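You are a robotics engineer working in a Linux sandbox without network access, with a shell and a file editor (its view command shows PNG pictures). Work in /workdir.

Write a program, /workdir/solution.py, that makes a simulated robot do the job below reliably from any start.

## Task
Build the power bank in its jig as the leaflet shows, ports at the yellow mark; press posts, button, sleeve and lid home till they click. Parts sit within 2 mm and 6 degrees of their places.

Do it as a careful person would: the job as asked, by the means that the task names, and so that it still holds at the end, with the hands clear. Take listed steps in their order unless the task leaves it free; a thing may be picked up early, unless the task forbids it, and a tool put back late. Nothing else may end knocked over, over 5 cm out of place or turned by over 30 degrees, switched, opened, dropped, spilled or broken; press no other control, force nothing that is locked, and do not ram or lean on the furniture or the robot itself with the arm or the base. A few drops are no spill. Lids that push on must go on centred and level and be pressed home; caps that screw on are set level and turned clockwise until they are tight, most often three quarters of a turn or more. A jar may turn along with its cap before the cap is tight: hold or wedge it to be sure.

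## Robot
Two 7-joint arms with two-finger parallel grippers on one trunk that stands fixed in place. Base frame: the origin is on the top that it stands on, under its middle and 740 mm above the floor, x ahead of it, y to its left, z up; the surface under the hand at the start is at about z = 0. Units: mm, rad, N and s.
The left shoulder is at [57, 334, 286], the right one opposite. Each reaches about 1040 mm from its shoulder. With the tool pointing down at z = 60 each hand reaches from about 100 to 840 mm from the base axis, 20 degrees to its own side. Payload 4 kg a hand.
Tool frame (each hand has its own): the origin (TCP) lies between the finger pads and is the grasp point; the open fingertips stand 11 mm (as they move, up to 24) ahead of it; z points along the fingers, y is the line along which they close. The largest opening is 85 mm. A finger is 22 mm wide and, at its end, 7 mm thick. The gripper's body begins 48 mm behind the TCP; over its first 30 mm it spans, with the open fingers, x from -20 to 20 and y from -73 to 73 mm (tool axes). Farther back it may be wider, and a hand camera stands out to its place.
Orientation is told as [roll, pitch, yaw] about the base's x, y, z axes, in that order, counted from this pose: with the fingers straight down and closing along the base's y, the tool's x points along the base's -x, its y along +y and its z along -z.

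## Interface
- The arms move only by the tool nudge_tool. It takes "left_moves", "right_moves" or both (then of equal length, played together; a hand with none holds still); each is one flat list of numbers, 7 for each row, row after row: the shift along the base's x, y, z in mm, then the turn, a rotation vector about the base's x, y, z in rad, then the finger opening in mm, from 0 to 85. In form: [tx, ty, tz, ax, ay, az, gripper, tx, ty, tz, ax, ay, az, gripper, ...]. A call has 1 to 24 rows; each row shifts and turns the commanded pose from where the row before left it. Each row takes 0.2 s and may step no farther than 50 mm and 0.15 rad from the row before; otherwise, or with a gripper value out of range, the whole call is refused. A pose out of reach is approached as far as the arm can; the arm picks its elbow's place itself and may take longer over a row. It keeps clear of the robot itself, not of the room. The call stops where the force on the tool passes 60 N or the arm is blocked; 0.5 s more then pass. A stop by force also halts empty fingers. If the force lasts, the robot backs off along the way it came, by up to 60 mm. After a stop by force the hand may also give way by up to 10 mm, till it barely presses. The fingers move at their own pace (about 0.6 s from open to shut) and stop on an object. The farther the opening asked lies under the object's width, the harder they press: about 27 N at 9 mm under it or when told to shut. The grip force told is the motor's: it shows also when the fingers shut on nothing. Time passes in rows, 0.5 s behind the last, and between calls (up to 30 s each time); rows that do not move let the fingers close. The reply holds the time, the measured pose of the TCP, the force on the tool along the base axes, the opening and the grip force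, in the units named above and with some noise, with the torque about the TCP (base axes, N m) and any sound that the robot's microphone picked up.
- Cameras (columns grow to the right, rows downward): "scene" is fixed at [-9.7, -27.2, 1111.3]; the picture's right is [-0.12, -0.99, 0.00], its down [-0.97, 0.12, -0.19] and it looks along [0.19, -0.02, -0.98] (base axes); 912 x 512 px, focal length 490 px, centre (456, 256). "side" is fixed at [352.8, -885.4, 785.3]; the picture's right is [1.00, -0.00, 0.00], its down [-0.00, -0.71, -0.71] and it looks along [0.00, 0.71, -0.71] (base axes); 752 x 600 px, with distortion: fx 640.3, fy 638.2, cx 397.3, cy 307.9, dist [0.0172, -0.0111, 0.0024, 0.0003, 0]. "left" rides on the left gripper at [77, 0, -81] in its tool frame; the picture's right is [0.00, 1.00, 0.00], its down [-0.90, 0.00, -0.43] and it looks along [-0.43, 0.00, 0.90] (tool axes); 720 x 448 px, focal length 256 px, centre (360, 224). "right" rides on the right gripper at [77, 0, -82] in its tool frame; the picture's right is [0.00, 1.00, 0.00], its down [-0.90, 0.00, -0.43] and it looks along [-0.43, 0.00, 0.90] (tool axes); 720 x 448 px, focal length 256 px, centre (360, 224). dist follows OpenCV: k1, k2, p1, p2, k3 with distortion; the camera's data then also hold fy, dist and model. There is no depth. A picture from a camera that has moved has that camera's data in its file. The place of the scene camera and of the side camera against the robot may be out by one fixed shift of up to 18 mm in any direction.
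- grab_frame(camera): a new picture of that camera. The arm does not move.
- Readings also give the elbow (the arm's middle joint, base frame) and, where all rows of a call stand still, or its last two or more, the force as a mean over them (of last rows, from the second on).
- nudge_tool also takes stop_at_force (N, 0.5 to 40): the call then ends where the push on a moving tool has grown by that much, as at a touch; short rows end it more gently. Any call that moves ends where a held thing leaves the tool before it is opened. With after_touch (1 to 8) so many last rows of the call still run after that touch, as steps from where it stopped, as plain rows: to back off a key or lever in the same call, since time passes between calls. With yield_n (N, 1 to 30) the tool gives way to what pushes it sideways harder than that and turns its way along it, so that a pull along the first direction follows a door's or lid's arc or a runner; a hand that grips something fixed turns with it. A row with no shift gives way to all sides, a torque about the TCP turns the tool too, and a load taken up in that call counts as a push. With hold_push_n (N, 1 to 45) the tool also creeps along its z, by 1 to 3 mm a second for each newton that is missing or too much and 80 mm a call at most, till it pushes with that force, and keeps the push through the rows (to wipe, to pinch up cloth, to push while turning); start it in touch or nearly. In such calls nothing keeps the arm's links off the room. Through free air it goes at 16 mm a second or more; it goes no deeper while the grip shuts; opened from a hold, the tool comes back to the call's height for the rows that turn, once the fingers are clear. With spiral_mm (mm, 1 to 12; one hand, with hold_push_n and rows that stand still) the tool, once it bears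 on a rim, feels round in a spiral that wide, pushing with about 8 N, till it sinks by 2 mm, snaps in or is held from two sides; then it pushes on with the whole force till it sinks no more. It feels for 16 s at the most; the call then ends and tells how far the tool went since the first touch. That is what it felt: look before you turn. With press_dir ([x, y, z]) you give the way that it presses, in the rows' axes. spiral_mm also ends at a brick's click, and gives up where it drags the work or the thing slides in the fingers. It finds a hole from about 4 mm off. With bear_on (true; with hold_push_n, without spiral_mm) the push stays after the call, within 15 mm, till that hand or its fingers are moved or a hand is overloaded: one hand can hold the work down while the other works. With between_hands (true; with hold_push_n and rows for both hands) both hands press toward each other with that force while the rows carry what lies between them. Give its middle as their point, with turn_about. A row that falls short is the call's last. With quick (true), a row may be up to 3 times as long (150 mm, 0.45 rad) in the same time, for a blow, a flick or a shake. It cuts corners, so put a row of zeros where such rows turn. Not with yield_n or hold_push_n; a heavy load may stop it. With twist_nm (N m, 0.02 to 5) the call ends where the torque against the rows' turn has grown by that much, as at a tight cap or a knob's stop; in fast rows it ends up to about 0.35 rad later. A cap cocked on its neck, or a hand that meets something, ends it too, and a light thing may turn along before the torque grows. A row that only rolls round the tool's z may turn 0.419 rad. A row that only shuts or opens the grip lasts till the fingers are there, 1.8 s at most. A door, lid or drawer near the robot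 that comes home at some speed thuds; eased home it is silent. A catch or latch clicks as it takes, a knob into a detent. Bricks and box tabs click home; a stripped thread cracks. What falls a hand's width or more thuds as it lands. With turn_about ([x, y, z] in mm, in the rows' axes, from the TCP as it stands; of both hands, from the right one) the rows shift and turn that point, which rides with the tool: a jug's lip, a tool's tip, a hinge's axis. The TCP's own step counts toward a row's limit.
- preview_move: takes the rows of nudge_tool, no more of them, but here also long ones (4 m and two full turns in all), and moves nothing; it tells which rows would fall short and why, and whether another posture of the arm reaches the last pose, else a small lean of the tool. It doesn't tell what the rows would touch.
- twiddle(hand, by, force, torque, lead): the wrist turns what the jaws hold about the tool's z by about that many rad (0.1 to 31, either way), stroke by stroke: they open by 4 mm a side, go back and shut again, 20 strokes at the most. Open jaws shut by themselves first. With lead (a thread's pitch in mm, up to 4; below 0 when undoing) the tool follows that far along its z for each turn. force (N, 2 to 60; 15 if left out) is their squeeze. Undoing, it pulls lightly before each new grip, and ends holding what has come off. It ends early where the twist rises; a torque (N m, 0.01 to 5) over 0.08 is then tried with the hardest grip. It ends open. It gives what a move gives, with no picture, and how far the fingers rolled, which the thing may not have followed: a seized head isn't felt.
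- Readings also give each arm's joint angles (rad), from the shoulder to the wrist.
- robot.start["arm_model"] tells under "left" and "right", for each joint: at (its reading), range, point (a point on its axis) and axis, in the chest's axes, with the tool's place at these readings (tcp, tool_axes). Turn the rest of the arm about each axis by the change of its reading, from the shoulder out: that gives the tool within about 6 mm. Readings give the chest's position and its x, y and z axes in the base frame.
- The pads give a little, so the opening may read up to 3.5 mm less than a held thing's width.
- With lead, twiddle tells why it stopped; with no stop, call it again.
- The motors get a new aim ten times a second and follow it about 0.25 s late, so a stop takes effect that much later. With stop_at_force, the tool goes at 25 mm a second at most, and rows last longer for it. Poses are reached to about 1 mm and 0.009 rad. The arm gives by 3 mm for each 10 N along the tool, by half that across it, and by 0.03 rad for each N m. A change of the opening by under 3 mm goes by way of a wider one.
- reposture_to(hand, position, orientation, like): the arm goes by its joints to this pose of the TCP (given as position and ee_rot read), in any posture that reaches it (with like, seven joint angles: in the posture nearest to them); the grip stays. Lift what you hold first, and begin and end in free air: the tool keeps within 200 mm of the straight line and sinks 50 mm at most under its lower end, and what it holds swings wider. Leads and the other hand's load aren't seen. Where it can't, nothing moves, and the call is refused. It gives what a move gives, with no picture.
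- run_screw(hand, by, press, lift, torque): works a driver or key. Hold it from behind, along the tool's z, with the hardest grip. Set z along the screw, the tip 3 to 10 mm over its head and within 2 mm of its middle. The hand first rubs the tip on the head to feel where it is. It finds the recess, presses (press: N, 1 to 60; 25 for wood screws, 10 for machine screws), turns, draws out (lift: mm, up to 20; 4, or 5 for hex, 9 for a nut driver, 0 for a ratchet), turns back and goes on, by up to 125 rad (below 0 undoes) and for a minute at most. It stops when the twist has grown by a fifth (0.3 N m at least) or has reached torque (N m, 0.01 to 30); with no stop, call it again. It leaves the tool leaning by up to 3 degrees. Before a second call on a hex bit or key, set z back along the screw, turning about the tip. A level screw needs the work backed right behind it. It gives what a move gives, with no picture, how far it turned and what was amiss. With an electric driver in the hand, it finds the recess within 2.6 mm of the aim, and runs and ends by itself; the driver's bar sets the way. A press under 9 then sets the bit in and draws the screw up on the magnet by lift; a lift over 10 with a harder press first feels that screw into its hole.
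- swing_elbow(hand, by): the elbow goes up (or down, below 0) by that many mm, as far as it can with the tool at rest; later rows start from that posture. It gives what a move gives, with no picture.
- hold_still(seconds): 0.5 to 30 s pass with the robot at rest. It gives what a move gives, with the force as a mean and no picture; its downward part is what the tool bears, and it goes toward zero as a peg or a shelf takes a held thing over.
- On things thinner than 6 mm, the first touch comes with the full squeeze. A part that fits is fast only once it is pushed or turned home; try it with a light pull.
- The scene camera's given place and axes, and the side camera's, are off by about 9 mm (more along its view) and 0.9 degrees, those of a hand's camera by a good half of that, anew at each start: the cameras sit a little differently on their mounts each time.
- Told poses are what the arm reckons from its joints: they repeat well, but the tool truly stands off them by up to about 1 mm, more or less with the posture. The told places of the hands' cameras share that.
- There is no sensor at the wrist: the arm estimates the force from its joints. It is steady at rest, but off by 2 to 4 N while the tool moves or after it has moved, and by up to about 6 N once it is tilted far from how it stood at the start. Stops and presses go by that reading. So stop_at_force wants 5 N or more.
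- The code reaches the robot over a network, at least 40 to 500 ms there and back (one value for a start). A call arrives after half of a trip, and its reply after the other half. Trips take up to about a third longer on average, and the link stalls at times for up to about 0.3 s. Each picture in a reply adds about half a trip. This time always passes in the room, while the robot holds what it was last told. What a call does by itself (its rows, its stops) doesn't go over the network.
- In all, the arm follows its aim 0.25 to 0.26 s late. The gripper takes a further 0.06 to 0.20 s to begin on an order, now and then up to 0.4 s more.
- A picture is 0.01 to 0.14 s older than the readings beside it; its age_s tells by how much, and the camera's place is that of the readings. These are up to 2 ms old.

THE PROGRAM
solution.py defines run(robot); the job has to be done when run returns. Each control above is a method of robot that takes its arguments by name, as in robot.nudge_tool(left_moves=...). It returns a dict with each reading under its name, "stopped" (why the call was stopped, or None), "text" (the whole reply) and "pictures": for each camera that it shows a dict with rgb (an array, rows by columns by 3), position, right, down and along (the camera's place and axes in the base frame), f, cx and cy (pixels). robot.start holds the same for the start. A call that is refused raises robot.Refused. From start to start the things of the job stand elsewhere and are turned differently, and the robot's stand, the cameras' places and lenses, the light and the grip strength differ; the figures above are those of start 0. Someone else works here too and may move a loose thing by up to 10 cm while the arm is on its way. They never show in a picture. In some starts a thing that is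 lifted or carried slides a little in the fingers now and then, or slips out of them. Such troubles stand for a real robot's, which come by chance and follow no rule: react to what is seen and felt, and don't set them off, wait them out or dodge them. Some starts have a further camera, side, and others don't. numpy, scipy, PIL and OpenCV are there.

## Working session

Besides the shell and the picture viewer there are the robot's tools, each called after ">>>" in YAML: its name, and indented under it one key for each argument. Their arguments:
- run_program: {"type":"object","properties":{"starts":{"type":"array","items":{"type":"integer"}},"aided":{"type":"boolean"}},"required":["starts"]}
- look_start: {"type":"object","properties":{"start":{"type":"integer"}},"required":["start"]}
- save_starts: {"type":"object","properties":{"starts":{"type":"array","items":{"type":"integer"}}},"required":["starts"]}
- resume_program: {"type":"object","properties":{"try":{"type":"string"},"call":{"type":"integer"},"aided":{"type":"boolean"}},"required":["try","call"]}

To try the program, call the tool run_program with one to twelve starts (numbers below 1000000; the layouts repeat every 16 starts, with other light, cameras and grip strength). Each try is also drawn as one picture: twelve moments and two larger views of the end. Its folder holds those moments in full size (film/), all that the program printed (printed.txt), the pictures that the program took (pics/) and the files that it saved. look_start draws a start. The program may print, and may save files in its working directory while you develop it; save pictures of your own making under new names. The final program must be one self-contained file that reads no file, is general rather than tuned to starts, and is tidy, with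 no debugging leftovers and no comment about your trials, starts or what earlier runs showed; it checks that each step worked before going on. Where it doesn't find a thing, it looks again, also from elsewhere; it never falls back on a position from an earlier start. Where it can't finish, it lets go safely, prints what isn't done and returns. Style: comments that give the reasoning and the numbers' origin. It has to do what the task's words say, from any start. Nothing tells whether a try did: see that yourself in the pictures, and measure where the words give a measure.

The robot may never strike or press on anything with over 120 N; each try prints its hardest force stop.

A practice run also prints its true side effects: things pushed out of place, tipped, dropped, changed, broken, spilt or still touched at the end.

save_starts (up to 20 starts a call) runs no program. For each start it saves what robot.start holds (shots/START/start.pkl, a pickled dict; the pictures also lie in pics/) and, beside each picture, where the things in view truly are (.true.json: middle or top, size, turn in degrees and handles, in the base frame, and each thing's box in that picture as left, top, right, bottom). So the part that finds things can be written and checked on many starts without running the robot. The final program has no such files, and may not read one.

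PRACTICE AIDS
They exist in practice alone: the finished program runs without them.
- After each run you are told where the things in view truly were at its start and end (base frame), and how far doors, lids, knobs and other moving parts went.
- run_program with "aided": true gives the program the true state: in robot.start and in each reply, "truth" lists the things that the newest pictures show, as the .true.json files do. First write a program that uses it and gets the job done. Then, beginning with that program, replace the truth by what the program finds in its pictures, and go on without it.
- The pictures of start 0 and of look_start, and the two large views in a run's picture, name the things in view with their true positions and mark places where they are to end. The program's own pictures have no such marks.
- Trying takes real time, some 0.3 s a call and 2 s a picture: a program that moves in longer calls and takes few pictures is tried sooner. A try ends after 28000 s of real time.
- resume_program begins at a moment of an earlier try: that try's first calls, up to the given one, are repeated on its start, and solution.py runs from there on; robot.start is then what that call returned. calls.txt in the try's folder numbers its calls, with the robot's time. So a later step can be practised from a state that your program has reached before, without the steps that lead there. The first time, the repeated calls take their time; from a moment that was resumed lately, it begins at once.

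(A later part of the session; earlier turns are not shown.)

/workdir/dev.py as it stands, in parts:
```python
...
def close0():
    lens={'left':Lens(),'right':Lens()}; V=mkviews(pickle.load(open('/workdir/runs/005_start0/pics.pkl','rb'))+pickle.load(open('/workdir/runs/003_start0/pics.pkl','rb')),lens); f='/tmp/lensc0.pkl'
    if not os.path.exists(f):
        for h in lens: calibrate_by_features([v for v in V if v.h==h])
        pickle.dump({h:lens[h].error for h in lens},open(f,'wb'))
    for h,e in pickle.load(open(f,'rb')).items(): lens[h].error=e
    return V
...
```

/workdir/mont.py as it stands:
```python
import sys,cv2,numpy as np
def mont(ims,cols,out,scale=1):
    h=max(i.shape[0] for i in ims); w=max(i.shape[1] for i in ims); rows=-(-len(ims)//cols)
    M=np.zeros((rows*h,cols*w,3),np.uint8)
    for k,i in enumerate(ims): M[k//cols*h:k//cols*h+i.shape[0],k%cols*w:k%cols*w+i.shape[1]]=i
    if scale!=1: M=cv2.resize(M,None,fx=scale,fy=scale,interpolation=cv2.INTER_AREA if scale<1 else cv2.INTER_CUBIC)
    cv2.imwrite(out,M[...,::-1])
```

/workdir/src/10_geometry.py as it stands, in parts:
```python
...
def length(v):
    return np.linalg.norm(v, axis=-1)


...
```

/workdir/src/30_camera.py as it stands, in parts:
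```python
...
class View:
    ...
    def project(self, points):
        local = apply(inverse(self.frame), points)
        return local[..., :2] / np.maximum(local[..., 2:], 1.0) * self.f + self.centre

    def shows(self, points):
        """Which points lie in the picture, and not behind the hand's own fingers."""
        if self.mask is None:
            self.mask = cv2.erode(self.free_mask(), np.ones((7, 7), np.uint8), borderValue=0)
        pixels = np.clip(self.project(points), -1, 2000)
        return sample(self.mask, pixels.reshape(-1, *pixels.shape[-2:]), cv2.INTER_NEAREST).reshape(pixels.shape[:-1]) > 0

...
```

```bash
cd /workdir && cat src/45_search.py src/50_arm.py dev.py devhead.py t7.py
```

```text
# ---------------------------------------------------------------------------
# Searching the table for a shape
# ---------------------------------------------------------------------------

GRID = 2.0  # mm for each pixel of a map


class TableMap:
    """Edges and colours on level planes, blended from the views that look most steeply down."""

    def __init__(self, views, low, high):
        self.low = np.array(low, float)
        self.size = tuple(int(n) for n in (high - self.low) / GRID)
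        self.layers, self.planes = [self.flatten(view) for view in views], {}

    @staticmethod
    def flatten(view):
        """The view as a camera that looks straight down would have it."""
        slopes = np.arange(-200, 201) / 200
        rays = np.dstack([*np.meshgrid(slopes, slopes), -np.ones((401, 401))])
        points = view.eye + rays * view.eye[2]
        rgb = cv2.GaussianBlur(sample(view.rgb, view.project(points)) * view.lens.gain, (0, 0), 0.7)
        dx, dy = (cv2.Sobel(rgb, -1, *order, scale=1 / 8) for order in ((1, 0), (0, 1)))
        # An edge's direction is doubled, so that it is the same from either side.
        edges = np.dstack([(dx * dx - dy * dy).sum(axis=2), 2 * (dx * dy).sum(axis=2)])
        edges /= ((dx * dx + dy * dy).sum(axis=2) + (3 + rgb.mean(axis=2) / 20) ** 2)[..., None]
        weight = view.shows(points) * length(rays) ** -16 * (300 / view.eye[2]) ** 2
        return view.eye, np.clip(rgb, 0, 255).astype(np.uint8), np.dstack([edges, weight]).astype(np.float32)

    def plane(self, height, colour):
        if (height, colour) not in self.planes:
            total = np.zeros((*self.size[::-1], 4), np.float32)
            for eye, rgb, rest in self.layers:
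                weight = rest[..., 2:]
                layer = np.dstack([rest[..., :2], colour_match(rgb.astype(np.float32), colour), weight ** 0]) * weight
                scale = (eye[2] - height) / 200 / GRID
                to_map = np.column_stack([np.eye(2) * scale, (eye[:2] - self.low) / GRID - 200 * scale])
                total += cv2.warpAffine(layer, to_map, self.size)
            self.planes[height, colour] = cv2.GaussianBlur(total[..., :3] / (total[..., 3:] + 1e-4), (0, 0), 0.8)
        return self.planes[height, colour]

    @staticmethod
    def template(shape):
        """A shape seen from above: edges along its outline, its colour inside and not outside."""
        eye = Z * 1e5
        point, tangent, _, colour = shape.outline(eye)
        seen = ~shape.hiders.hide(eye, point)
        point, tangent, colour = point[seen], tangent[seen, :2], colour[seen]
        main, out, weight = np.bincount(colour).argmax(), unit(tangent)[:, ::-1] * (1, -1), length(tangent)
        reach = int(np.abs(point[:, :2]).max() / GRID) + 3
        kernel = np.zeros((2 * reach + 1, 2 * reach + 1, 3), np.float32)
        for channel, offset, value in ((0, 0, out[:, 0] ** 2 - out[:, 1] ** 2), (1, 0, 2 * out[:, 0] * out[:, 1]),
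                                       (2, -1.5, 0.6 * (colour == main)), (2, 3, -0.3 * (colour == main))):
            column, row = np.round((point[:, :2] + out * offset) / GRID + reach).astype(int).T
            np.add.at(kernel[..., channel], (row, column), value * weight / weight.sum())
        return kernel, np.median(point[:, 2]), main

    def guesses(self, shape, rest, yaws, count):
        """The likeliest poses of a shape that rests in this way on the table or the mat."""
        best, poses = np.full(self.size[::-1], -1, np.float32), []
        which = np.zeros(best.shape, int)
        for yaw in yaws:
            kernel, height, colour = self.template(shape.at(turn(Z * yaw) @ rest))
            for support in (0, MAT_TOP):
                plane = self.plane(8 * ((height + support) // 8) + 4, colour)
                plane = cv2.copyMakeBorder(plane, *[len(kernel) // 2] * 4, cv2.BORDER_CONSTANT)
                score = cv2.matchTemplate(plane, kernel, cv2.TM_CCORR)
                which[score > best] = len(poses)
                best = np.maximum(best, score)
                poses.append(shift(z=support) @ turn(Z * yaw) @ rest)
        peaks = np.argwhere(best == ndimage.maximum_filter(best, 11))
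        peaks = peaks[np.argsort(-best[tuple(peaks.T)])[:count]]
        return [(best[row, column], shift(*(self.low + GRID * np.array([column, row]))) @ poses[which[row, column]])
                for row, column in peaks]


# ---------------------------------------------------------------------------
# One arm
# ---------------------------------------------------------------------------

# From robot.start["arm_model"], with some room left at the joints' limits and
# at the straight elbow and wrist.
SHOULDER, UPPER_ARM, FOREARM, HAND = np.array([60, 330, 285.7]), 420.8, 314.3, 309.5
LOWEST_JOINTS = np.array([-2.3, -0.3, -3.0, 0.35, -2.85, 0.05, -2.85])
HIGHEST_JOINTS = np.array([2.3, 1.9, 3.0, 2.51, 2.85, 1.95, 2.85])
# The hand camera with its bracket, the plug opposite, the wrist and its collar.
WRIST_BOXES = (box((30, 97), 20, (-115, -72)) + box((-60, -30), 17, (-137, -85))
               + box(46, 46, (-HAND - 46, -140)) + box((30, 86), 50, (-215, -155)))


class Mishap(Exception):
    """A step did not go as it should; the caller looks again and tries anew."""


def hand_pose(place, yaw, pitch=0.0):
    """The hand pointing down. Its camera looks straight down at a pitch of 0.445."""
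    return pose(place) @ turn(Z * yaw) @ turn(Y * (PI + pitch))


def hand_boxes(opening):
    return gripper_boxes(opening) + WRIST_BOXES


def step_between(start, goal):
    """The shift and the turn, about the base's axes, from one pose to another."""
    return np.r_[goal[:3, 3] - start[:3, 3], turn_of(goal @ inverse(start))]


def stepped(start, step):
    return pose(step[:3]) @ turn_about(start[:3, 3], step[3:]) @ start


class Arm:
    def __init__(self, robot, readings, name):
        self.robot, self.readings, self.name = robot, readings, name
        self.side = 1 if name == "left" else -1
        self.shoulder = SHOULDER * (1, self.side, 1)
        self.signs = np.array([-self.side, 1, self.side, 1, self.side, 1, self.side])
        self.lens = Lens()
        self.aim, self.opening = self.tool, 85.0  # what the arm was last told
        self.held = None
        self.grip = np.eye(4)  # the held thing's pose in the tool frame

    def read(self, what):
        return np.array(self.readings[f"{self.name}_{what}"], float)

    @property
    def tool(self):
        axes = Rotation.from_euler("xyz", self.read("ee_rot")).as_matrix()
        return pose(self.read("position"), axes) @ turn(Y * PI)

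    @property
    def width(self):
        return float(self.read("grip_width"))

    def joints_for(self, tool):
        """The joint angles with the elbow up, or None where the pose is out of reach."""
        wrist = apply(tool, -HAND * Z) - self.shoulder
        cosine = (wrist @ wrist - UPPER_ARM ** 2 - FOREARM ** 2) / (2 * UPPER_ARM * FOREARM)
        elbow, heading = np.arccos(np.clip(cosine, -1, 1)), np.arctan2(wrist[1], wrist[0])
        lean = np.arccos(unit(wrist)[2]) - np.arctan2(FOREARM * np.sin(elbow), UPPER_ARM + FOREARM * np.cos(elbow))
        rest = turn(-Y * (lean + elbow)) @ turn(-Z * heading) @ tool
        joints = np.array([heading, lean, 0, elbow, np.arctan2(rest[1, 2], rest[0, 2]), tilt_of(rest),
                           np.arctan2(-rest[2, 1], rest[2, 0])]) * self.signs
        return joints if ((joints > LOWEST_JOINTS) & (joints < HIGHEST_JOINTS)).all() else None

    def posture(self, joints):
        """The tool's pose and the boxes of the two long links at these angles."""
        q = joints * self.signs
        upper = pose(self.shoulder) @ turn(Z * q[0]) @ turn(Y * q[1]) @ turn(Z * q[2])
        fore = upper @ shift(z=UPPER_ARM) @ turn(Y * q[3])
        wrist = fore @ shift(z=FOREARM) @ turn(Z * q[4]) @ turn(Y * q[5])
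        links = box(48, 70, (0, UPPER_ARM + 48)).at(upper) + box(44, 50, (0, FOREARM)).at(fore)
        return wrist @ turn(Z * (q[6] + PI)) @ shift(z=HAND), links

    def load_boxes(self):
        """The hand and what it holds, in the tool frame."""
        return hand_boxes(self.width) + (self.held.shape.solids.at(self.grip) if self.held else Boxes())

    def boxes(self):
        return self.posture(self.read("joint angles"))[1] + self.load_boxes().at(self.tool)

    def look(self):
        picture = self.robot.grab_frame(camera=self.name)["pictures"][self.name]
        return View(picture, self.tool, self.width, self.lens)

    def nudge(self, steps, **options):
        """Play the steps as rows. Returns whether all of them were played."""
        rows = [float(v) for step in steps for v in (*step, self.opening)]
        self.readings.update(self.robot.nudge_tool(**{f"{self.name}_moves": rows}, **options))
        for step in steps:
            self.aim = stepped(self.aim, step)
        if self.readings["stopped"] or "hold_push_n" in options:
            self.aim = self.tool
        return not self.readings["stopped"]

    def slide(self, goal, pace=30.0, **options):
        """Go straight to a pose, by `pace` mm a row. Returns whether nothing stopped it."""
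        step = step_between(self.aim, goal)
        count = int(max(length(step[:3]) / pace, length(step[3:]) / 0.12)) + 1
        return all(self.nudge([step / count] * min(24, count - done), **options) for done in range(0, count, 24))

    def move(self, goal, pace=30.0):
        if not self.slide(goal, pace) or length(self.tool[:3, 3] - goal[:3, 3]) > 6:
            self.aim = self.tool
            raise Mishap(f"the {self.name} hand did not get there ({self.readings['stopped']})")

    def feel(self, goal, force=7.0, pace=5.0):
        """Go on until something is touched. Returns the way that was left, in mm."""
        self.slide(goal, pace, stop_at_force=force)
        return length(self.tool[:3, 3] - goal[:3, 3])

    def settle(self, goal, points, within):
        """Bring these points (tool frame) to within so many mm of their goals, sideways.

        Every move of some size ends up to half a mm and 5 mrad off, by chance,
        while tiny moves go in jerks of 1 mm. So the hand draws back a little
        and comes again until it stands well.
        """
        self.move(goal, 15)
        for attempt in range(12):
            if length((apply(self.tool, points) - apply(goal, points))[:, :2]).max() < within + 0.02 * attempt:
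                break
            away = np.array([1.5, 1.5, 0, 0.015, 0.015, 0.015]) * (-1) ** attempt + (0, 0, 3, 0, 0, 0)
            self.nudge([away, 0.25 * step_between(self.tool, goal) - away, np.zeros(6)])

    def set_opening(self, opening):
        self.opening = float(np.clip(opening, 0, 85))
        self.nudge([np.zeros(6)])

    def reposture(self, goal):
        angles = Rotation.from_matrix((goal @ turn(Y * PI))[:3, :3]).as_euler("xyz")
        try:
            self.readings.update(self.robot.reposture_to(
                hand=self.name, position=goal[:3, 3].tolist(), orientation=angles.tolist(),
                like=self.joints_for(goal).tolist()))
        except self.robot.Refused as refusal:
            raise Mishap(f"the {self.name} arm cannot go there ({refusal})") from refusal
        self.aim = self.tool if self.readings["stopped"] else goal
        if self.readings["stopped"]:
            raise Mishap(f"the {self.name} arm was stopped ({self.readings['stopped']})")


import glob,pickle,time,os,sys
from mont import mont
for f in sorted(glob.glob('/workdir/src/*.py')): exec(compile(open(f).read(),f,'exec'))
np.set_printoptions(precision=2,suppress=True,linewidth=170)
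DS={int(d.split('start')[1])%16:d for d in glob.glob('/workdir/runs/00[67]_start*')}
def mkviews(P,lens):
    V=[]
    for p in P:
        h=p['cam']
        if h not in lens: continue
        r=p['read']; v=View(p,pose(r[h+'_position'],Rotation.from_euler('xyz',r[h+'_ee_rot']).as_matrix()@np.diag([-1.,1,-1])),r[h+'_grip_width'],lens[h]); v.h=h; v.truth=p.get('truth'); V.append(v)
    return V
def load(k):
    lens={'left':Lens(),'right':Lens()}; V=mkviews(pickle.load(open(DS[k]+'/pics.pkl','rb')),lens); f=f'/tmp/lens{k}.pkl'
    if not os.path.exists(f):
        for h in lens: calibrate_by_features([v for v in V if v.h==h])
        pickle.dump({h:lens[h].error for h in lens},open(f,'wb'))
    for h,e in pickle.load(open(f,'rb')).items(): lens[h].error=e
    for h in lens: balance_colours([v for v in V if v.h==h])
    T={(t['name'],round(t['centre'][0]/8) if t['name'] in('round cell','brass post') else 0,round(t['centre'][1]/8) if t['name'] in('round cell','brass post') else 0):t for v in V for t in v.truth}
    m=[t for t in T.values() if t['name']=='minus rail'][0]['centre']
    return V,list(T.values()),shift(m[0]+33,m[1]-222)@turn(-Z*PI/2)
NAMES={'case foot':'foot','minus rail':'minus rail','deep cell spacer':'deep spacer','shallow cell spacer':'shallow spacer','plus rail':'plus rail','charging board':'board','round cell':'cell','brass post':'post','push button':'button','case sleeve':'sleeve','case lid':'lid'}
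def tpose(t): return pose(t['centre'])@turn(Z*np.radians(t['yaw']))@shift(z=-t['size'][2]/2)
def overlay(v,shapes,around=None,size=(640,400),zoom=None,hiders=None,gamma=.7,spacing=3,rotate=True):
    P=v.project(np.concatenate([s.solids.corners().reshape(-1,3) for s in shapes]) if around is None else np.reshape(around,(-1,3)))
    c=P.mean(0); A=np.eye(2)
    if rotate and len(P)>2:
        d=np.linalg.svd(P-c,full_matrices=False)[2][0]; A=np.array([d,[-d[1],d[0]]])
    Q=(P-c)@A.T; c=c+(Q.max(0)+Q.min(0))/2@A
    z=zoom or min(np.array(size)/(np.ptp(Q,axis=0)+14)); M=np.c_[A*z,np.array(size)/2-A@c*z]
    im=cv2.warpAffine(v.rgb,M,size,flags=cv2.INTER_CUBIC); im=((im/255.)**gamma*255).astype(np.uint8)
    for s in shapes:
        if not len(s.marks): continue
        for q in Edges(v,s,hiders or Boxes(),spacing).pixel@M[:,:2].T+M[:,2]: cv2.circle(im,(int(q[0]*16),int(q[1]*16)),12,(255,0,255),-1,cv2.LINE_AA,4)
    return im
def nearest(V,p,n=5):
    V=[v for v in V if v.shows(np.array([p]))[0]]; return sorted(V,key=lambda v:length(v.eye-p))[:n]
def close0():
    lens={'left':Lens(),'right':Lens()}; V=mkviews(pickle.load(open('/workdir/runs/005_start0/pics.pkl','rb'))+pickle.load(open('/workdir/runs/003_start0/pics.pkl','rb')),lens); f='/tmp/lensc0.pkl'
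    if not os.path.exists(f):
        for h in lens: calibrate_by_features([v for v in V if v.h==h])
        pickle.dump({h:lens[h].error for h in lens},open(f,'wb'))
    for h,e in pickle.load(open(f,'rb')).items(): lens[h].error=e
    return V
def seq(d):
    f=open(glob.glob('/workdir/runs/'+d+'/pics.seq')[0],'rb'); P=[]
    while 1:
        try: p=pickle.load(f)
        except Exception: return P
        p['rgb']=cv2.imdecode(p['rgb'],1); P.append(p)
def toolof(r,h): return pose(r[h+'_position'],Rotation.from_euler('xyz',r[h+'_ee_rot']).as_matrix()@np.diag([-1.,1,-1]))
def wire(v,B,im=None,s=2,col=(255,0,255)):
    if im is None: im=((cv2.resize(v.rgb,None,fx=s,fy=s,interpolation=cv2.INTER_CUBIC)/255.)**.6*255).astype(np.uint8)
    for c in (v.project(B.corners())+.5)*s-.5:
        for i,j in itertools.combinations(range(8),2):
            if i^j in(1,2,4): cv2.line(im,tuple(map(int,c[i]*16)),tuple(map(int,c[j]*16)),col,1,cv2.LINE_AA,4)
    return im
def mkarms():
    s=pickle.load(open('/workdir/shots/0/start.pkl','rb')); return [Arm(None,s,h) for h in('left','right')]
def ortho(v,F,xs,ys,s=3,gamma=.55,grid=20):
    u,w=np.meshgrid(np.arange(xs[0]*s,xs[1]*s)/s,np.arange(ys[0]*s,ys[1]*s)/s)
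    im=sample(v.rgb,v.project(apply(F,np.dstack([u,w,0*u]))),cv2.INTER_CUBIC); im=((im/255.)**gamma*255).astype(np.uint8)
    if grid:
      for x in range(xs[0]//grid*grid,xs[1],grid):
        cv2.putText(im,str(x),(int((x-xs[0])*s)-8,10),0,.35,(255,255,0))
        for y in range(ys[0]//grid*grid,ys[1],grid): cv2.circle(im,(int((x-xs[0])*s),int((y-ys[0])*s)),1,(255,0,255),-1); cv2.putText(im,str(y),(0,int((y-ys[0])*s)+3),0,.35,(255,255,0))
    return im
def fitdims(make,p,sets,iters=5,name='',prior=3.):
    """sets: list of [frame,views,hiders]"""
    from scipy.spatial import cKDTree
    keys=list(p); x=np.array([p[k] for k in keys],float)+.00137; x0=x.copy()
    for it in range(iters):
        S=make(**dict(zip(keys,x))); D=[make(**dict(zip(keys,x+1e-4*e))) for e in np.eye(len(x))]
        N=np.eye(len(x))/prior**2; g=-(x-x0)/prior**2; qs=[]
        for st in sets:
            f,vs,hid=st
            if it==0: f,q=fit(S,f,vs,(1.5,1.5,1.5,.03,.03,.02),hid)
            E=[e for v in vs if len(e:=Edges(v,S.at(f),hid,1.5))>5]; rows=[]
            if not E: continue
            for n,e in enumerate(E):
                r=e.rates(f); dm=[]
                for d in D:
                    pts=d.at(f).outline(e.view.eye)[0]; dd=(pts[cKDTree(pts).query(e.point)[1]]-e.point)/1e-4; dd[length(dd)>5]=0; dm.append((r[:,:3]*(dd@f[:3,:3])).sum(1))
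                nv=np.zeros((len(e),3*len(E))); nv[:,3*n:3*n+3]=r[:,:3]; rows.append(np.c_[np.array(dm).T,r,nv])
            A=np.concatenate(rows); sc,wh=map(np.concatenate,zip(*(e.scan(3) for e in E))); w,o=nearest_edges(sc,wh,np.zeros(len(A)),1.5 if it<2 else .8); qs.append(w.mean())
            k=len(x); H=A.T@(A*w[:,None]); b=A.T@(w*o); H[k:,k:]+=np.diag([.1]*3+[100]*3+[1/.15**2]*(3*len(E))); Hi=np.linalg.inv(H[k:,k:])
            N+=H[:k,:k]-H[:k,k:]@Hi@H[k:,:k]; g+=b[:k]-H[:k,k:]@Hi@b[k:]; st[0]=f; st.append((Hi,H[k:,:k],b[k:]))
        dx=np.linalg.solve(N,g); x+=dx
        for st in sets:
            if len(st)>3: Hi,C,b=st.pop(); st[0]=moved(st[0],(Hi@(b-C@dx))[:6])@st[0]
    print(name,' '.join('%s=%.2f(%.2f)'%t for t in zip(keys,x,np.sqrt(np.diag(np.linalg.inv(N))))),np.round(qs,2)); return make(**dict(zip(keys,x)))
import pickle,time
np.set_printoptions(precision=2,suppress=True,linewidth=170)
LOG=open('log.txt','w',buffering=1); PICS=open('pics.seq','wb')
def P(*a): print(*a,file=LOG)
class Spy:
    def __init__(s,r): s.r=r; s.last=dict(r.start); s.n=0; s.truth=r.start.get('truth'); s.tag=''; s.calls=0
    def __getattr__(s,k):
        f=getattr(s.r,k)
        if k in('start','Refused'): return f
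        def g(**a):
            s.calls+=1; r=f(**a)
            if k=='grab_frame':
                c=a['camera']; p=dict(r['pictures'][c]); s.truth=r.get('truth'); p['rgb']=cv2.imencode('.png',p['rgb'],[cv2.IMWRITE_PNG_COMPRESSION,1])[1]
                p.update(tag=s.tag,cam=c,truth=s.truth,read={k:v for k,v in s.last.items() if k not in('pictures','truth','arm_model')}); pickle.dump(p,PICS); PICS.flush(); s.n+=1
            elif 'clock' in r:
                s.last.update(r); i=r['text'].lower().find('sound')
                if r.get('stopped') and 'as much as was asked' not in r['stopped']: P('   !stop',k,r['stopped'])
                if i>=0: P('   !',r['text'][i:i+150].split('\n')[0])
            return r
        return g
from dev import *
def rest(S,r):
    f=turn(X*r); c=S.solids.at(f).corners().reshape(-1,3); return pose(-np.r_[(c.min(0)+c.max(0))[:2]/2,c[:,2].min()])@f
for k in map(int,sys.argv[1:]):
    V,T,J=load(k); t0=time.time(); M=TableMap(V,(20,-640),(730,560)); out=[]
    for kind,S in SHAPES.items():
      for r in(0,PI/2):
        tr=[t for t in T if NAMES[t['name']]==kind and (t['tilt']>45)==(r>0)]
        if not tr and not(kind=='lid' and r==0): continue
        yaws=[0] if len(S.rods.halves) and r==0 else np.radians(np.arange(0,360 if kind in('board','lid') else 180,4))
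        G=M.guesses(S,rest(S,r),yaws,len(tr)+3); s=''
        for sc,f in G:
            c=S.solids.at(f).corners().reshape(-1,3); c=(c.min(0)+c.max(0))/2
            ok=any(length(c[:2]-t['centre'][:2])<9 for t in tr); near=any(length(c[:2]-t['centre'][:2])<50 for t in tr); s+=' %d%s'%(sc*100,'*' if ok else '~' if near else '')
        out.append(kind[:5]+('L' if r else '')+s)
    print(k,'%.0fs'%(time.time()-t0),' | '.join(out),flush=True)
```

View /workdir/start0/pics/000_scene.png

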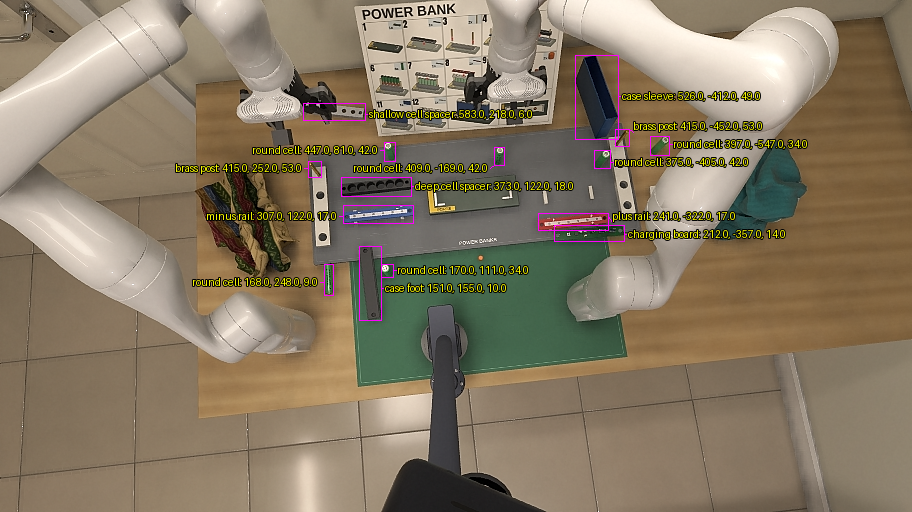

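View /workdir/start0/pics/000_side.png

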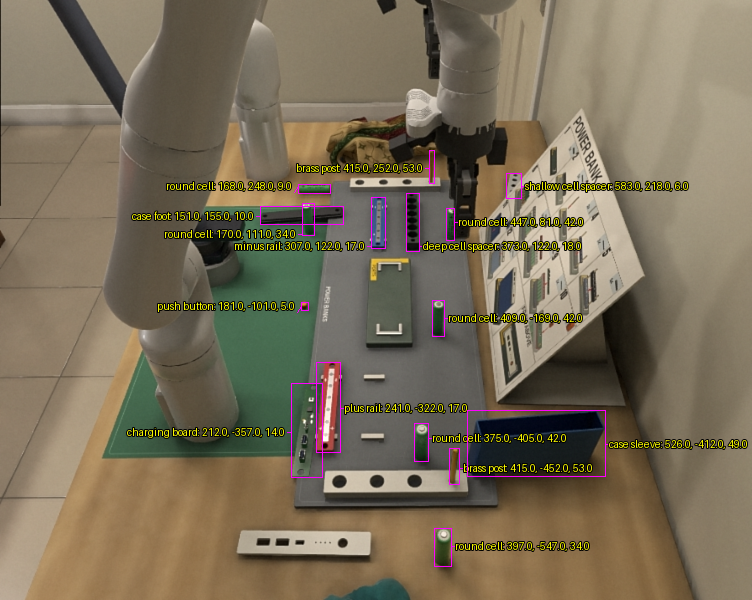

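```bash
cd /workdir && cat lay.py; python lay.py 0 1 2 3 4 5 6 7 8 9 10 11 12 13 14 15; ls runs pics | head -120
```

```text
from dev import *
ab={'case foot':'foot','minus rail':'m','deep cell spacer':'deep','shallow cell spacer':'shal','plus rail':'p','charging board':'board','round cell':'c','brass post':'post','push button':'btn','case sleeve':'slv','case lid':'lid'}
for k in map(int,sys.argv[1:]):
    V,T,J=load(k)
    print(k,J[:2,3].astype(int),' '.join('%s(%d,%d,%d|%d%s)'%(ab[t['name']],*t['centre'],t['yaw'],' t%d'%t['tilt'] if t['tilt'] else '') for t in T if ab[t['name']] not in('m','p','post')))
0 [ 340 -100] foot(151,155,10|-177 t3) deep(373,122,18|-90) shal(583,218,6|-103) board(212,-357,14|88) c(168,248,9|90 t90) c(447,81,42|-7) c(170,111,34|-153) c(375,-405,42|142) c(397,-547,34|110) c(409,-169,42|-97) btn(181,-101,5|18) slv(526,-412,49|8 t3)
1 [390   0] foot(244,241,12|10 t5) deep(423,222,18|-90) shal(482,228,14|89) board(249,-426,6|-176) c(259,112,42|124) c(322,425,9|179 t90) c(305,131,42|-81) c(393,-415,34|152) c(607,-335,34|-157) c(455,-96,42|171) btn(219,97,5|147) slv(402,-280,52|-11)
2 [340  50] foot(241,272,13|-90) deep(454,458,12|-177 t90) shal(439,272,14|-90) board(183,-81,11|-100 t10) c(224,427,42|125) c(172,234,34|-70) c(207,385,42|120) c(411,-361,34|-171) c(333,-111,42|58) c(449,-261,42|-173) btn(224,111,13|72) slv(454,-43,52|96)
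3 [390   0] foot(291,222,13|-90) deep(423,222,18|-90) shal(489,222,14|-90) board(281,-424,6|-22) c(205,155,34|-170) c(502,75,42|176) c(647,300,34|169) c(199,-332,34|171) c(423,-419,34|4) c(501,-364,42|83) btn(318,-117,13|-135) slv(185,-26,15|80 t90)
4 [390   0] foot(291,222,13|-90) deep(224,217,10|-95) shal(541,309,12|118 t7) board(263,-55,14|-118) c(182,207,34|87) c(438,258,42|10) c(473,195,42|-169) c(574,-246,34|38) c(221,-315,34|127) c(446,-444,34|-159) btn(190,51,5|-64) slv(602,-375,44|-91)
5 [390   0] foot(195,15,5|84) deep(212,235,10|-106) shal(465,141,14|-89) board(254,-276,14|-97) c(210,362,9|80 t90) c(628,293,34|-62) c(515,290,42|82) c(452,-177,42|29) c(171,-292,34|55) c(405,-193,42|5) btn(290,18,13|-122) slv(546,-310,50|61 t7)
6 [390   0] foot(206,202,10|-1 t3) deep(423,222,18|-90) shal(547,321,11|66 t7) board(481,-430,6|160) c(191,281,34|-92) c(211,66,34|-155) c(293,424,9|178 t90) c(159,-269,9|70 t90) c(221,-314,9|-91 t90) c(486,-300,42|40) btn(474,105,13|31) slv(301,-37,52|-85)
7 [290   0] foot(191,222,13|-90) deep(323,222,18|-90) shal(389,222,14|-90) board(133,-57,11|-70 t8) c(464,279,9|87 t90) c(73,222,34|-9) c(123,427,9|-180 t90) c(549,-304,34|-60) c(252,-146,42|-49) c(300,-159,42|91) btn(305,-201,13|-20) slv(390,-182,52|-96) lid(376,-454,5|-4)
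8 [390   0] foot(208,236,10|0 t4) deep(243,8,14|-90 t23) shal(588,324,6|-102) board(315,-61,14|-91) c(471,259,42|118) c(299,188,42|30) c(461,63,42|51) c(424,-154,42|-69) c(401,-232,42|-103) c(138,-250,34|-153) btn(568,-244,5|-53) slv(489,-222,52|-90) lid(514,-424,10|-96 t7)
9 [390   0] foot(638,319,5|-66) deep(466,57,18|85) shal(177,207,6|94) board(234,-24,12|-126 t6) c(496,301,42|-114) c(299,152,42|-135) c(306,432,10|-178 t89) c(589,-331,34|125) c(385,-445,34|-13) c(209,-154,34|-149) btn(488,-104,13|-178) slv(489,-222,52|-90)
10 [ 340 -100] foot(141,60,5|85) deep(373,122,18|-90) shal(520,170,11|-8 t4) board(392,-503,6|177) c(155,209,34|-104) c(461,330,34|-87) c(583,233,34|30) c(118,-176,34|-121) c(391,-198,42|-176) c(321,-232,42|99) btn(267,-55,13|81) slv(439,-322,52|-90)
11 [290  50] foot(191,272,13|-90) deep(377,152,18|98) shal(84,113,6|-95) board(257,-172,21|-90) c(399,330,42|-110) c(418,404,42|100) c(321,197,42|-157) c(120,-129,34|-135) c(89,-234,34|-150) c(394,-401,34|-69) btn(180,-8,13|89) slv(389,-172,52|-90)
12 [340  50] foot(213,288,13|47) deep(202,49,18|-31 t6) shal(578,358,6|-136) board(161,-139,11|-52 t4) c(171,165,34|-31) c(240,133,42|77) c(396,297,42|-13) c(244,-367,34|103) c(291,-103,42|11) c(410,-27,42|16) btn(454,-124,13|147) slv(549,-307,44|79) lid(373,-172,13|-90)
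13 [390   0] foot(242,335,12|-21 t5) deep(204,-8,10|-99) shal(489,222,14|-90) board(234,-322,6|-92) c(448,202,42|53) c(208,241,34|45) c(630,289,34|114) c(458,-85,42|-10) c(212,-211,34|-37) c(301,-440,34|102) btn(339,-234,13|162) slv(569,-300,49|50 t4)
14 [340  50] foot(179,249,10|-117 t6) deep(373,272,18|-90) shal(439,272,14|-90) board(449,38,14|92) c(584,351,34|132) c(187,396,34|66) c(241,101,42|57) c(360,-254,42|-150) c(467,-293,42|161) c(231,-365,34|-100) btn(468,-27,13|-82) slv(532,-232,49|174 t3)
15 [390   0] foot(250,76,13|33 t6) deep(423,222,18|-90) shal(489,222,14|-90) board(401,-231,18|37 t4) c(221,278,34|52) c(241,339,34|-38) c(352,422,9|2 t90) c(196,-397,34|142) c(233,-190,34|101) c(624,-348,34|-168) btn(549,309,5|-121) slv(244,-71,51|-148 t5)
pics:

runs:
002_start0
003_start0
005_start0
006_start2
006_start3
006_start6
006_start7
007_start13
007_start16
007_start17
007_start24
007_start25
007_start26
007_start27
007_start28
007_start30
007_start31
007_start4
007_start5
008_start10
008_start14
009_start14
010_start14
011_start14
011_start3
012_start14
012_start3
013_start3
013_start9
```

```bash
cd /workdir && cat ex_core.py ex_show.py mont.py; ls /tmp/*.png | head -50
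```

```text
import numpy as np, time, pickle, cv2
from scipy.spatial.transform import Rotation
np.set_printoptions(precision=3,suppress=True,linewidth=170)
PI=np.pi; UP=np.array([0,0,1.]); DOWN=np.diag([-1.,1,-1])
def rot(v): return Rotation.from_rotvec(np.array(v,float)).as_matrix()
def rotvec(R): return Rotation.from_matrix(R).as_rotvec()
def unit(v): return v/max(np.linalg.norm(v),1e-9)
def swing(a,b):
    c=np.cross(a,b); return unit(c)*np.arctan2(np.linalg.norm(c),a@b)
def toolR(yaw,pitch=0): return rot(UP*yaw)@rot([0,pitch,0])@DOWN
class W:
    def __init__(s,robot):
        s.r=robot; s.last=robot.start; s.pics=[]; s.L=Arm(s,'left'); s.R=Arm(s,'right')
    def save(s): pickle.dump(s.pics,open('pics.pkl','wb'))
class Arm:
    def __init__(s,w,h):
        s.w=w; s.h=h; s.g=85.; s.sg=1 if h=='left' else -1; s.S=np.array([60,330*s.sg,285.7])
    def rd(s,k): return s.w.last[s.h+'_'+k]
    @property
    def p(s): return np.array(s.rd('position'))
    @property
    def R(s): return Rotation.from_euler('xyz',s.rd('ee_rot')).as_matrix()@DOWN
    def rows(s,rows,**kw):
        for i in range(0,len(rows),24):
            s.w.last=s.w.r.nudge_tool(**{s.h+'_moves':[float(x) for r in rows[i:i+24] for x in r]},**kw)
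            if s.w.last['stopped']: print('STOP',s.w.last['stopped']); break
        return s.w.last
    def line(s,p=None,R=None,g=None,step=45,n=1,rest=0,**kw):
        if g is not None: s.g=g
        d=np.zeros(3) if p is None else p-s.p; rv=np.zeros(3) if R is None else rotvec(R@s.R.T)
        n=int(max(n,np.ceil(np.linalg.norm(d)/step),np.ceil(np.linalg.norm(rv)/.14)))
        return s.rows([[*(d/n),*(rv/n),s.g]]*n+[[0]*6+[s.g]]*rest,**kw)
    def cyl(s,p,R):
        t=swing(-UP,R[:,2]); F=rot(-t)@R; yaw=np.arctan2(-F[0,1],F[1,1]); w=p-309.5*R[:,2]-s.S; az=np.arctan2(w[1],w[0])
        return np.array([az,np.hypot(*w[:2]),p[2],(yaw-az)%(2*PI),t[0],t[1]])
    def uncyl(s,c):
        R=rot([c[4],c[5],0])@toolR(c[3]+c[0]); p=s.S+[c[1]*np.cos(c[0]),c[1]*np.sin(c[0]),0]+309.5*R[:,2]; p[2]=c[2]; return p,R
    def arc(s,p,R):
        a=s.cyl(s.p,s.R); b=s.cyl(np.array(p,float),R); want=PI-s.sg*s.rd('joint angles')[6]; a[3]+=2*PI*np.round((want-a[3])/2/PI)
        for n in range(1,200):
            P=[s.uncyl(a+(b-a)*i/n) for i in range(n+1)]
            rows=np.array([[*(y[0]-x[0]),*rotvec(y[1]@x[1].T),s.g] for x,y in zip(P,P[1:])])
            if abs(b[3]-a[3])/n<.5 and np.linalg.norm(rows[:,:3],axis=1).max()<48 and np.linalg.norm(rows[:,3:6],axis=1).max()<.145: break
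        s.rows(list(rows)+[[0]*6+[s.g]])
        q=s.rd('joint angles'); e=np.array(s.rd('elbow'))-s.S; az=s.cyl(s.p,s.R)[0]; off=e@[-np.sin(az),np.cos(az),0]
        if abs(off)>90:
            t=s.w.last['clock']
            try:
                s.w.last=s.w.r.swing_elbow(hand=s.h,by=200); e=np.array(s.rd('elbow'))-s.S
                print('  swing',round(off),round(e@[-np.sin(az),np.cos(az),0]),q,s.rd('joint angles'),s.w.last['clock']-t)
            except s.w.r.Refused as x: print('  refused',x)
        if np.linalg.norm(s.p-p)>3: print('OFF',s.h,p,s.p,s.rd('joint angles'))
    def travel(s,p,R,z=150):
        p=np.array(p,float)
        if s.p[2]<z-5: s.line(np.r_[s.p[:2],z])
        s.arc(np.r_[p[:2],max(z,p[2])],R)
        if p[2]<z: s.line(p,R,rest=1)
    def pic(s,tag='',c=None):
        c=c or s.h; r=s.w.r.grab_frame(camera=c); p=dict(r['pictures'][c]); p.update(tag=tag,cam=c,truth=r.get('truth'),read={k:v for k,v in s.w.last.items() if k not in('pictures','truth')}); s.w.pics.append(p); return p
    def look(s,tag,t,d,yaw,tilt,z=150):
        R=toolR(yaw,.445-tilt); s.travel(np.array(t)-R@[-.43,0,.903]*d-R@[77,0,-81],R,z); return s.pic(tag)
    def park(s): s.travel([270,600*s.sg,250],toolR(PI))
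    def ik(s,p,R):
        w=p-309.5*R[:,2]-s.S; d=np.linalg.norm(w); az=np.arctan2(w[1],w[0]); a,b=420.8,314.3
        q4=np.arccos(np.clip((d*d-a*a-b*b)/(2*a*b),-1,1)); q2=np.arccos(w[2]/d)-np.arctan2(b*np.sin(q4),a+b*np.cos(q4))
        q5,q6,q7=Rotation.from_matrix((rot(UP*az)@rot([0,q2+q4,0])).T@R@rot(UP*PI)).as_euler('ZYZ')
        return np.array([-s.sg*az,q2,0,q4,s.sg*q5,q6,s.sg*q7])
    def jump(s,p,R):
        p=np.array(p,float); t=s.w.last['clock']; q=s.ik(p,R); t0=time.time()
        try:
            s.w.last=s.w.r.reposture_to(hand=s.h,position=p.tolist(),orientation=Rotation.from_matrix(R@DOWN).as_euler('xyz').tolist(),like=q.tolist())
            print(round(s.w.last['clock']-t,1),round(time.time()-t0,1),(s.p-p).round(1),(s.rd('joint angles')-q).round(2),q.round(2),s.w.last['stopped'],file=LOG)
        except s.w.r.Refused as e: print(e,file=LOG); s.travel(p,R,130)
LOG=open('log.txt','w',buffering=1)
def run(robot):
    robot=Spy(robot); rd=dict(robot.start); L,R=Arm(robot,rd,'left'),Arm(robot,rd,'right'); T0=robot.start['truth']
    def park(A): A.reposture(hand_pose((270,600*A.side,250),PI))
    def find(T,name,near=(350,50,0)):
        c=sorted([t for t in T if t['name']==name],key=lambda t:length(np.array(t['centre'])-near)); return c[0] if c else None
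    park(R); park(L); sets=[[('case foot',30,2),('minus rail',24,1),('deep cell spacer',24,4),('shallow cell spacer',24,2),('round cell',18,45),('brass post',8,65)],[('push button',10,4),('case lid',30,4),('charging board',7,4)]]
    for name,wd,tip in sets[int(abs(find(T0,'case sleeve')['tilt'])<45)]:
        t=find(T0,name)
        if t is None:
            for xy in((450,-450),(350,-200),(350,0)):
                if t is None: R.reposture(hand_pose((*xy,160),PI,.1)); R.look(); t=find(robot.truth,name)
            park(R)
        A,B=(L,R) if t['centre'][1]>0 else (R,L); robot.tag=name
        def grasp(t):
            f=pose(t['centre'])@turn(Z*np.radians(t['yaw']))@shift(-28*(wd==7),0,-t['size'][2]/2)
            c=[f@hand_pose((0,0,tip+24),y) for y in(0,PI)]; c=[g for g in c if A.joints_for(g) is not None]; return min(c,key=lambda g:abs(A.joints_for(g)[6]))
        try:
            g=grasp(t); A.set_opening(wd+14); A.reposture(shift(z=130)@g); A.move(shift(z=40)@g); A.look(); g=grasp(find(robot.truth,name,g[:3,3])); A.move(shift(z=40)@g); A.feel(g); A.set_opening(0); A.move(shift(z=140)@g); A.look()
            P(name,A.width)
            s=A.side; show=pose((380,30*s,330))@turn(X*s*PI/2)
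            if A.joints_for(show) is None: show=show@turn(Z*PI)
            A.move(shift(z=200)@g); A.reposture(show); P(A.read('joint angles'),A.joints_for(show),A.posture(A.read('joint angles'))[0][:3,3]-A.tool[:3,3])
            B.reposture(pose((380,-250*s,330))@turn(X*s*.8)@hand_pose((0,0,0),PI))
            for dx,az,d in((0,0,150),(-60,.5,130),(60,-.5,130),(0,1.2,170)) if wd>20 or wd==7 else((0,0,115),(0,.6,120),(0,1.3,200)):
                tgt=apply(show,(dx,0,24+tip)); best=None
                for about in(Y,X,-X):
                  for roll in np.arange(8)*PI/4:
                    cam=pose(tgt)@pose(axes=show[:3,:3])@turn(about*az)@turn(X*PI)@turn(Z*roll)@shift(z=-d)@turn(X*-.25); tool=cam@inverse(NOMINAL_MOUNT); q=B.joints_for(tool)
                    if q is not None and B.joints_for(cam@shift(z=-90)@inverse(NOMINAL_MOUNT)) is not None and (hand_boxes(85).at(tool)+B.posture(q)[1]).clearance(A.boxes()+box((560,900),300,(0,400))+box(900,900,(0,140)))>8:
                        c=np.abs(q-B.read('joint angles')).max()
                        if best is None or c<best[0]: best=(c,tool,cam@shift(z=-90)@inverse(NOMINAL_MOUNT))
                if best is None: P('no view',dx,az); continue
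                try:
                    B.set_opening(85); B.reposture(best[2]); B.slide(best[1]); P(' view',dx,az,B.tool[:3,3]-best[1][:3,3],A.boxes().clearance(B.boxes())); B.nudge([np.zeros(6)]); B.look(); B.slide(best[2])
                except Mishap as e: P(dx,az,e,best[2][:3,3],B.joints_for(best[2]),B.read('joint angles'))
            B.reposture(pose((380,-250*s,330))@turn(X*s*.8)@hand_pose((0,0,0),PI)); park(B); A.reposture(shift(z=200)@g); A.move(shift(z=10)@g); A.feel(shift(z=.5)@g); A.set_opening(wd+14); A.move(shift(z=130)@g); park(A)
        except Mishap as e: P(e); return
import sys,cv2,numpy as np
def mont(ims,cols,out,scale=1):
    h=max(i.shape[0] for i in ims); w=max(i.shape[1] for i in ims); rows=-(-len(ims)//cols)
    M=np.zeros((rows*h,cols*w,3),np.uint8)
    for k,i in enumerate(ims): M[k//cols*h:k//cols*h+i.shape[0],k%cols*w:k%cols*w+i.shape[1]]=i
    if scale!=1: M=cv2.resize(M,None,fx=scale,fy=scale,interpolation=cv2.INTER_AREA if scale<1 else cv2.INTER_CUBIC)
    cv2.imwrite(out,M[...,::-1])
/tmp/a.png
/tmp/b.png
```

```bash
cd /workdir && cat > t8.py <<'E'
from dev import *
V=close0()
# leaflet plane
c=np.array([340+250,-100,135.])
best=[]
for v in V:
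    pts=np.array([[510,-300,10],[510,100,10],[665,-300,260],[665,100,260]],float)
    s=v.shows(pts).sum(); best.append((s,-length(v.eye-c)))
i=max(range(len(V)),key=lambda i:best[i]); print(best[i]); v=V[i]
P=v.project(np.array([[675,130,280],[675,-330,280],[500,-330,0],[500,130,0]],float)).astype(np.float32)
M=cv2.getPerspectiveTransform(P,np.float32([[0,0],[1100,0],[1100,780],[0,780]]))
cv2.imwrite('/tmp/a.png',cv2.warpPerspective(v.rgb,M,(1100,780),flags=cv2.INTER_CUBIC)[...,::-1])
E
python t8.py
```

```text
(np.int64(2), np.float64(-276.68320578268225))
```

View /tmp/a.png

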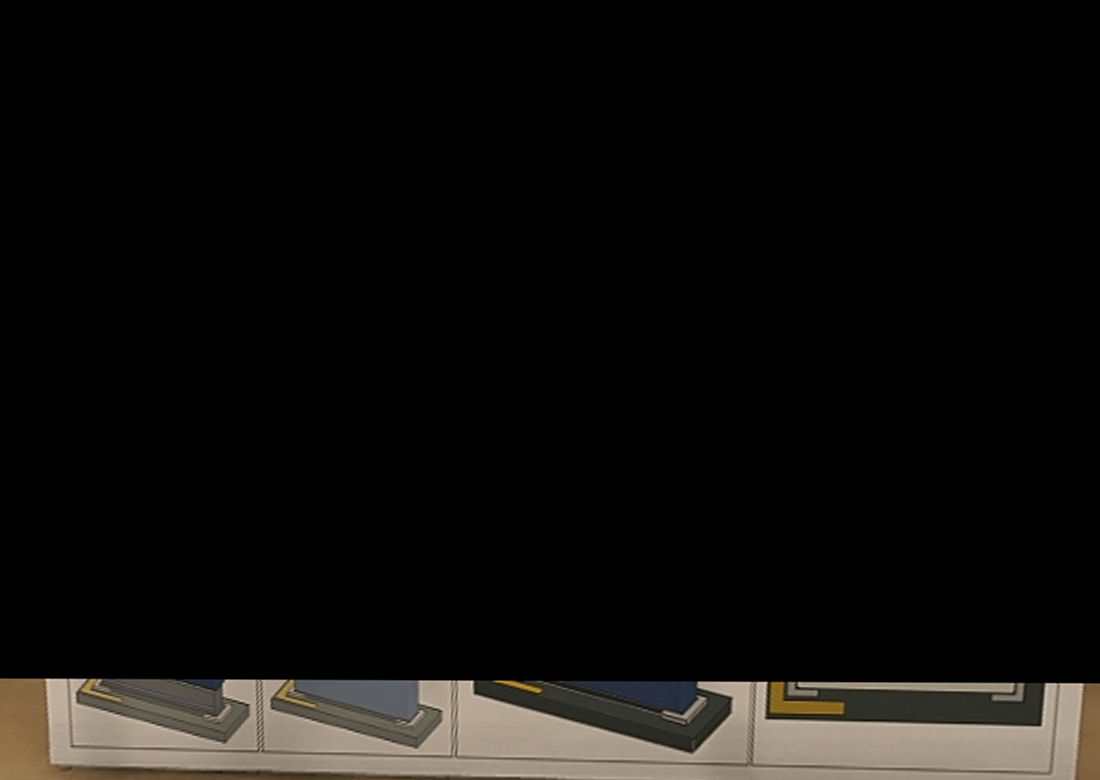

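```bash
cd /workdir && ls runs/002_start0 runs/002_start0/pics | head -60; cat > t8.py <<'E'
from dev import *
fs=sorted(glob.glob('runs/002_start0/pics/*.png'))
ims=[cv2.resize(cv2.imread(f)[...,::-1],(240,150)) for f in fs]
for i,im in enumerate(ims): cv2.putText(im,os.path.basename(fs[i])[:3],(3,14),0,.5,(255,255,0))
mont(ims[:30],6,'/tmp/a.png')
E
python t8.py
```

```text
runs/002_start0:
calls.txt
film
film.png
pics
pics.pkl
printed.txt
solution.py

runs/002_start0/pics:
000_left.json
000_left.png
000_right.json
000_right.png
000_scene.json
000_scene.png
000_side.json
000_side.png
004_right.json
004_right.png
006_right.json
006_right.png
008_right.json
008_right.png
011_right.json
011_right.png
013_right.json
013_right.png
015_right.json
015_right.png
018_right.json
018_right.png
020_right.json
020_right.png
022_right.json
022_right.png
```

View /tmp/a.png

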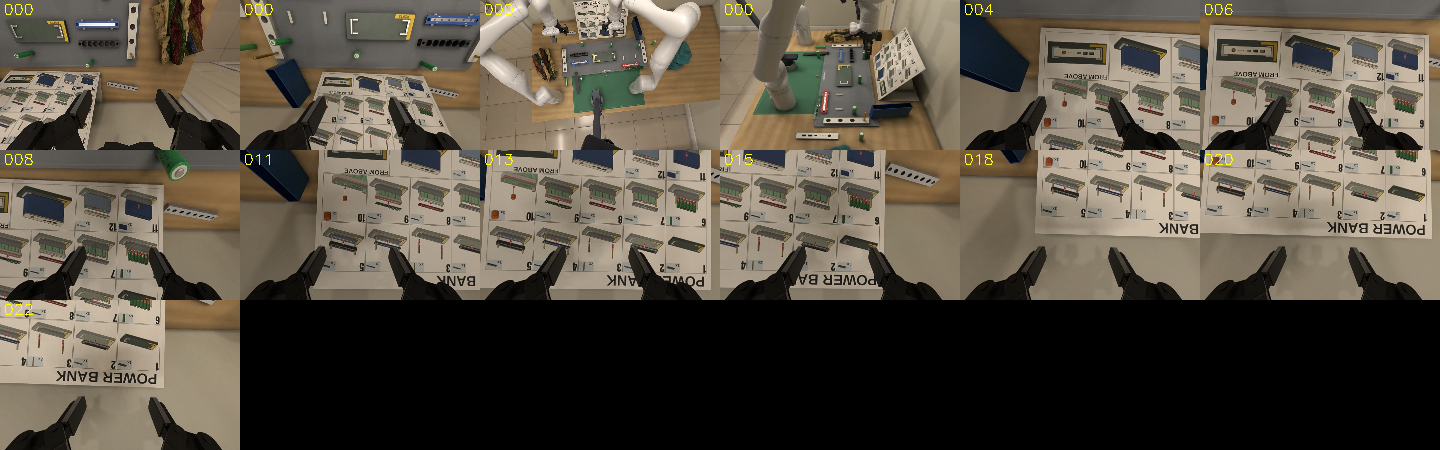

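```bash
cd /workdir && cat > t8.py <<'E'
from dev import *
a=cv2.imread('runs/002_start0/pics/020_right.png')[...,::-1][0:240,60:660][::-1,::-1]
b=cv2.imread('runs/002_start0/pics/013_right.png')[...,::-1][40:240,60:660][::-1,::-1]
c=cv2.imread('runs/002_start0/pics/006_right.png')[...,::-1][70:260,60:660][::-1,::-1]
cv2.imwrite('/tmp/a.png',cv2.resize(np.vstack([a[70:],b,c]),None,fx=2,fy=2,interpolation=cv2.INTER_CUBIC)[...,::-1])
E
python t8.py
```

```text
(no output)
```

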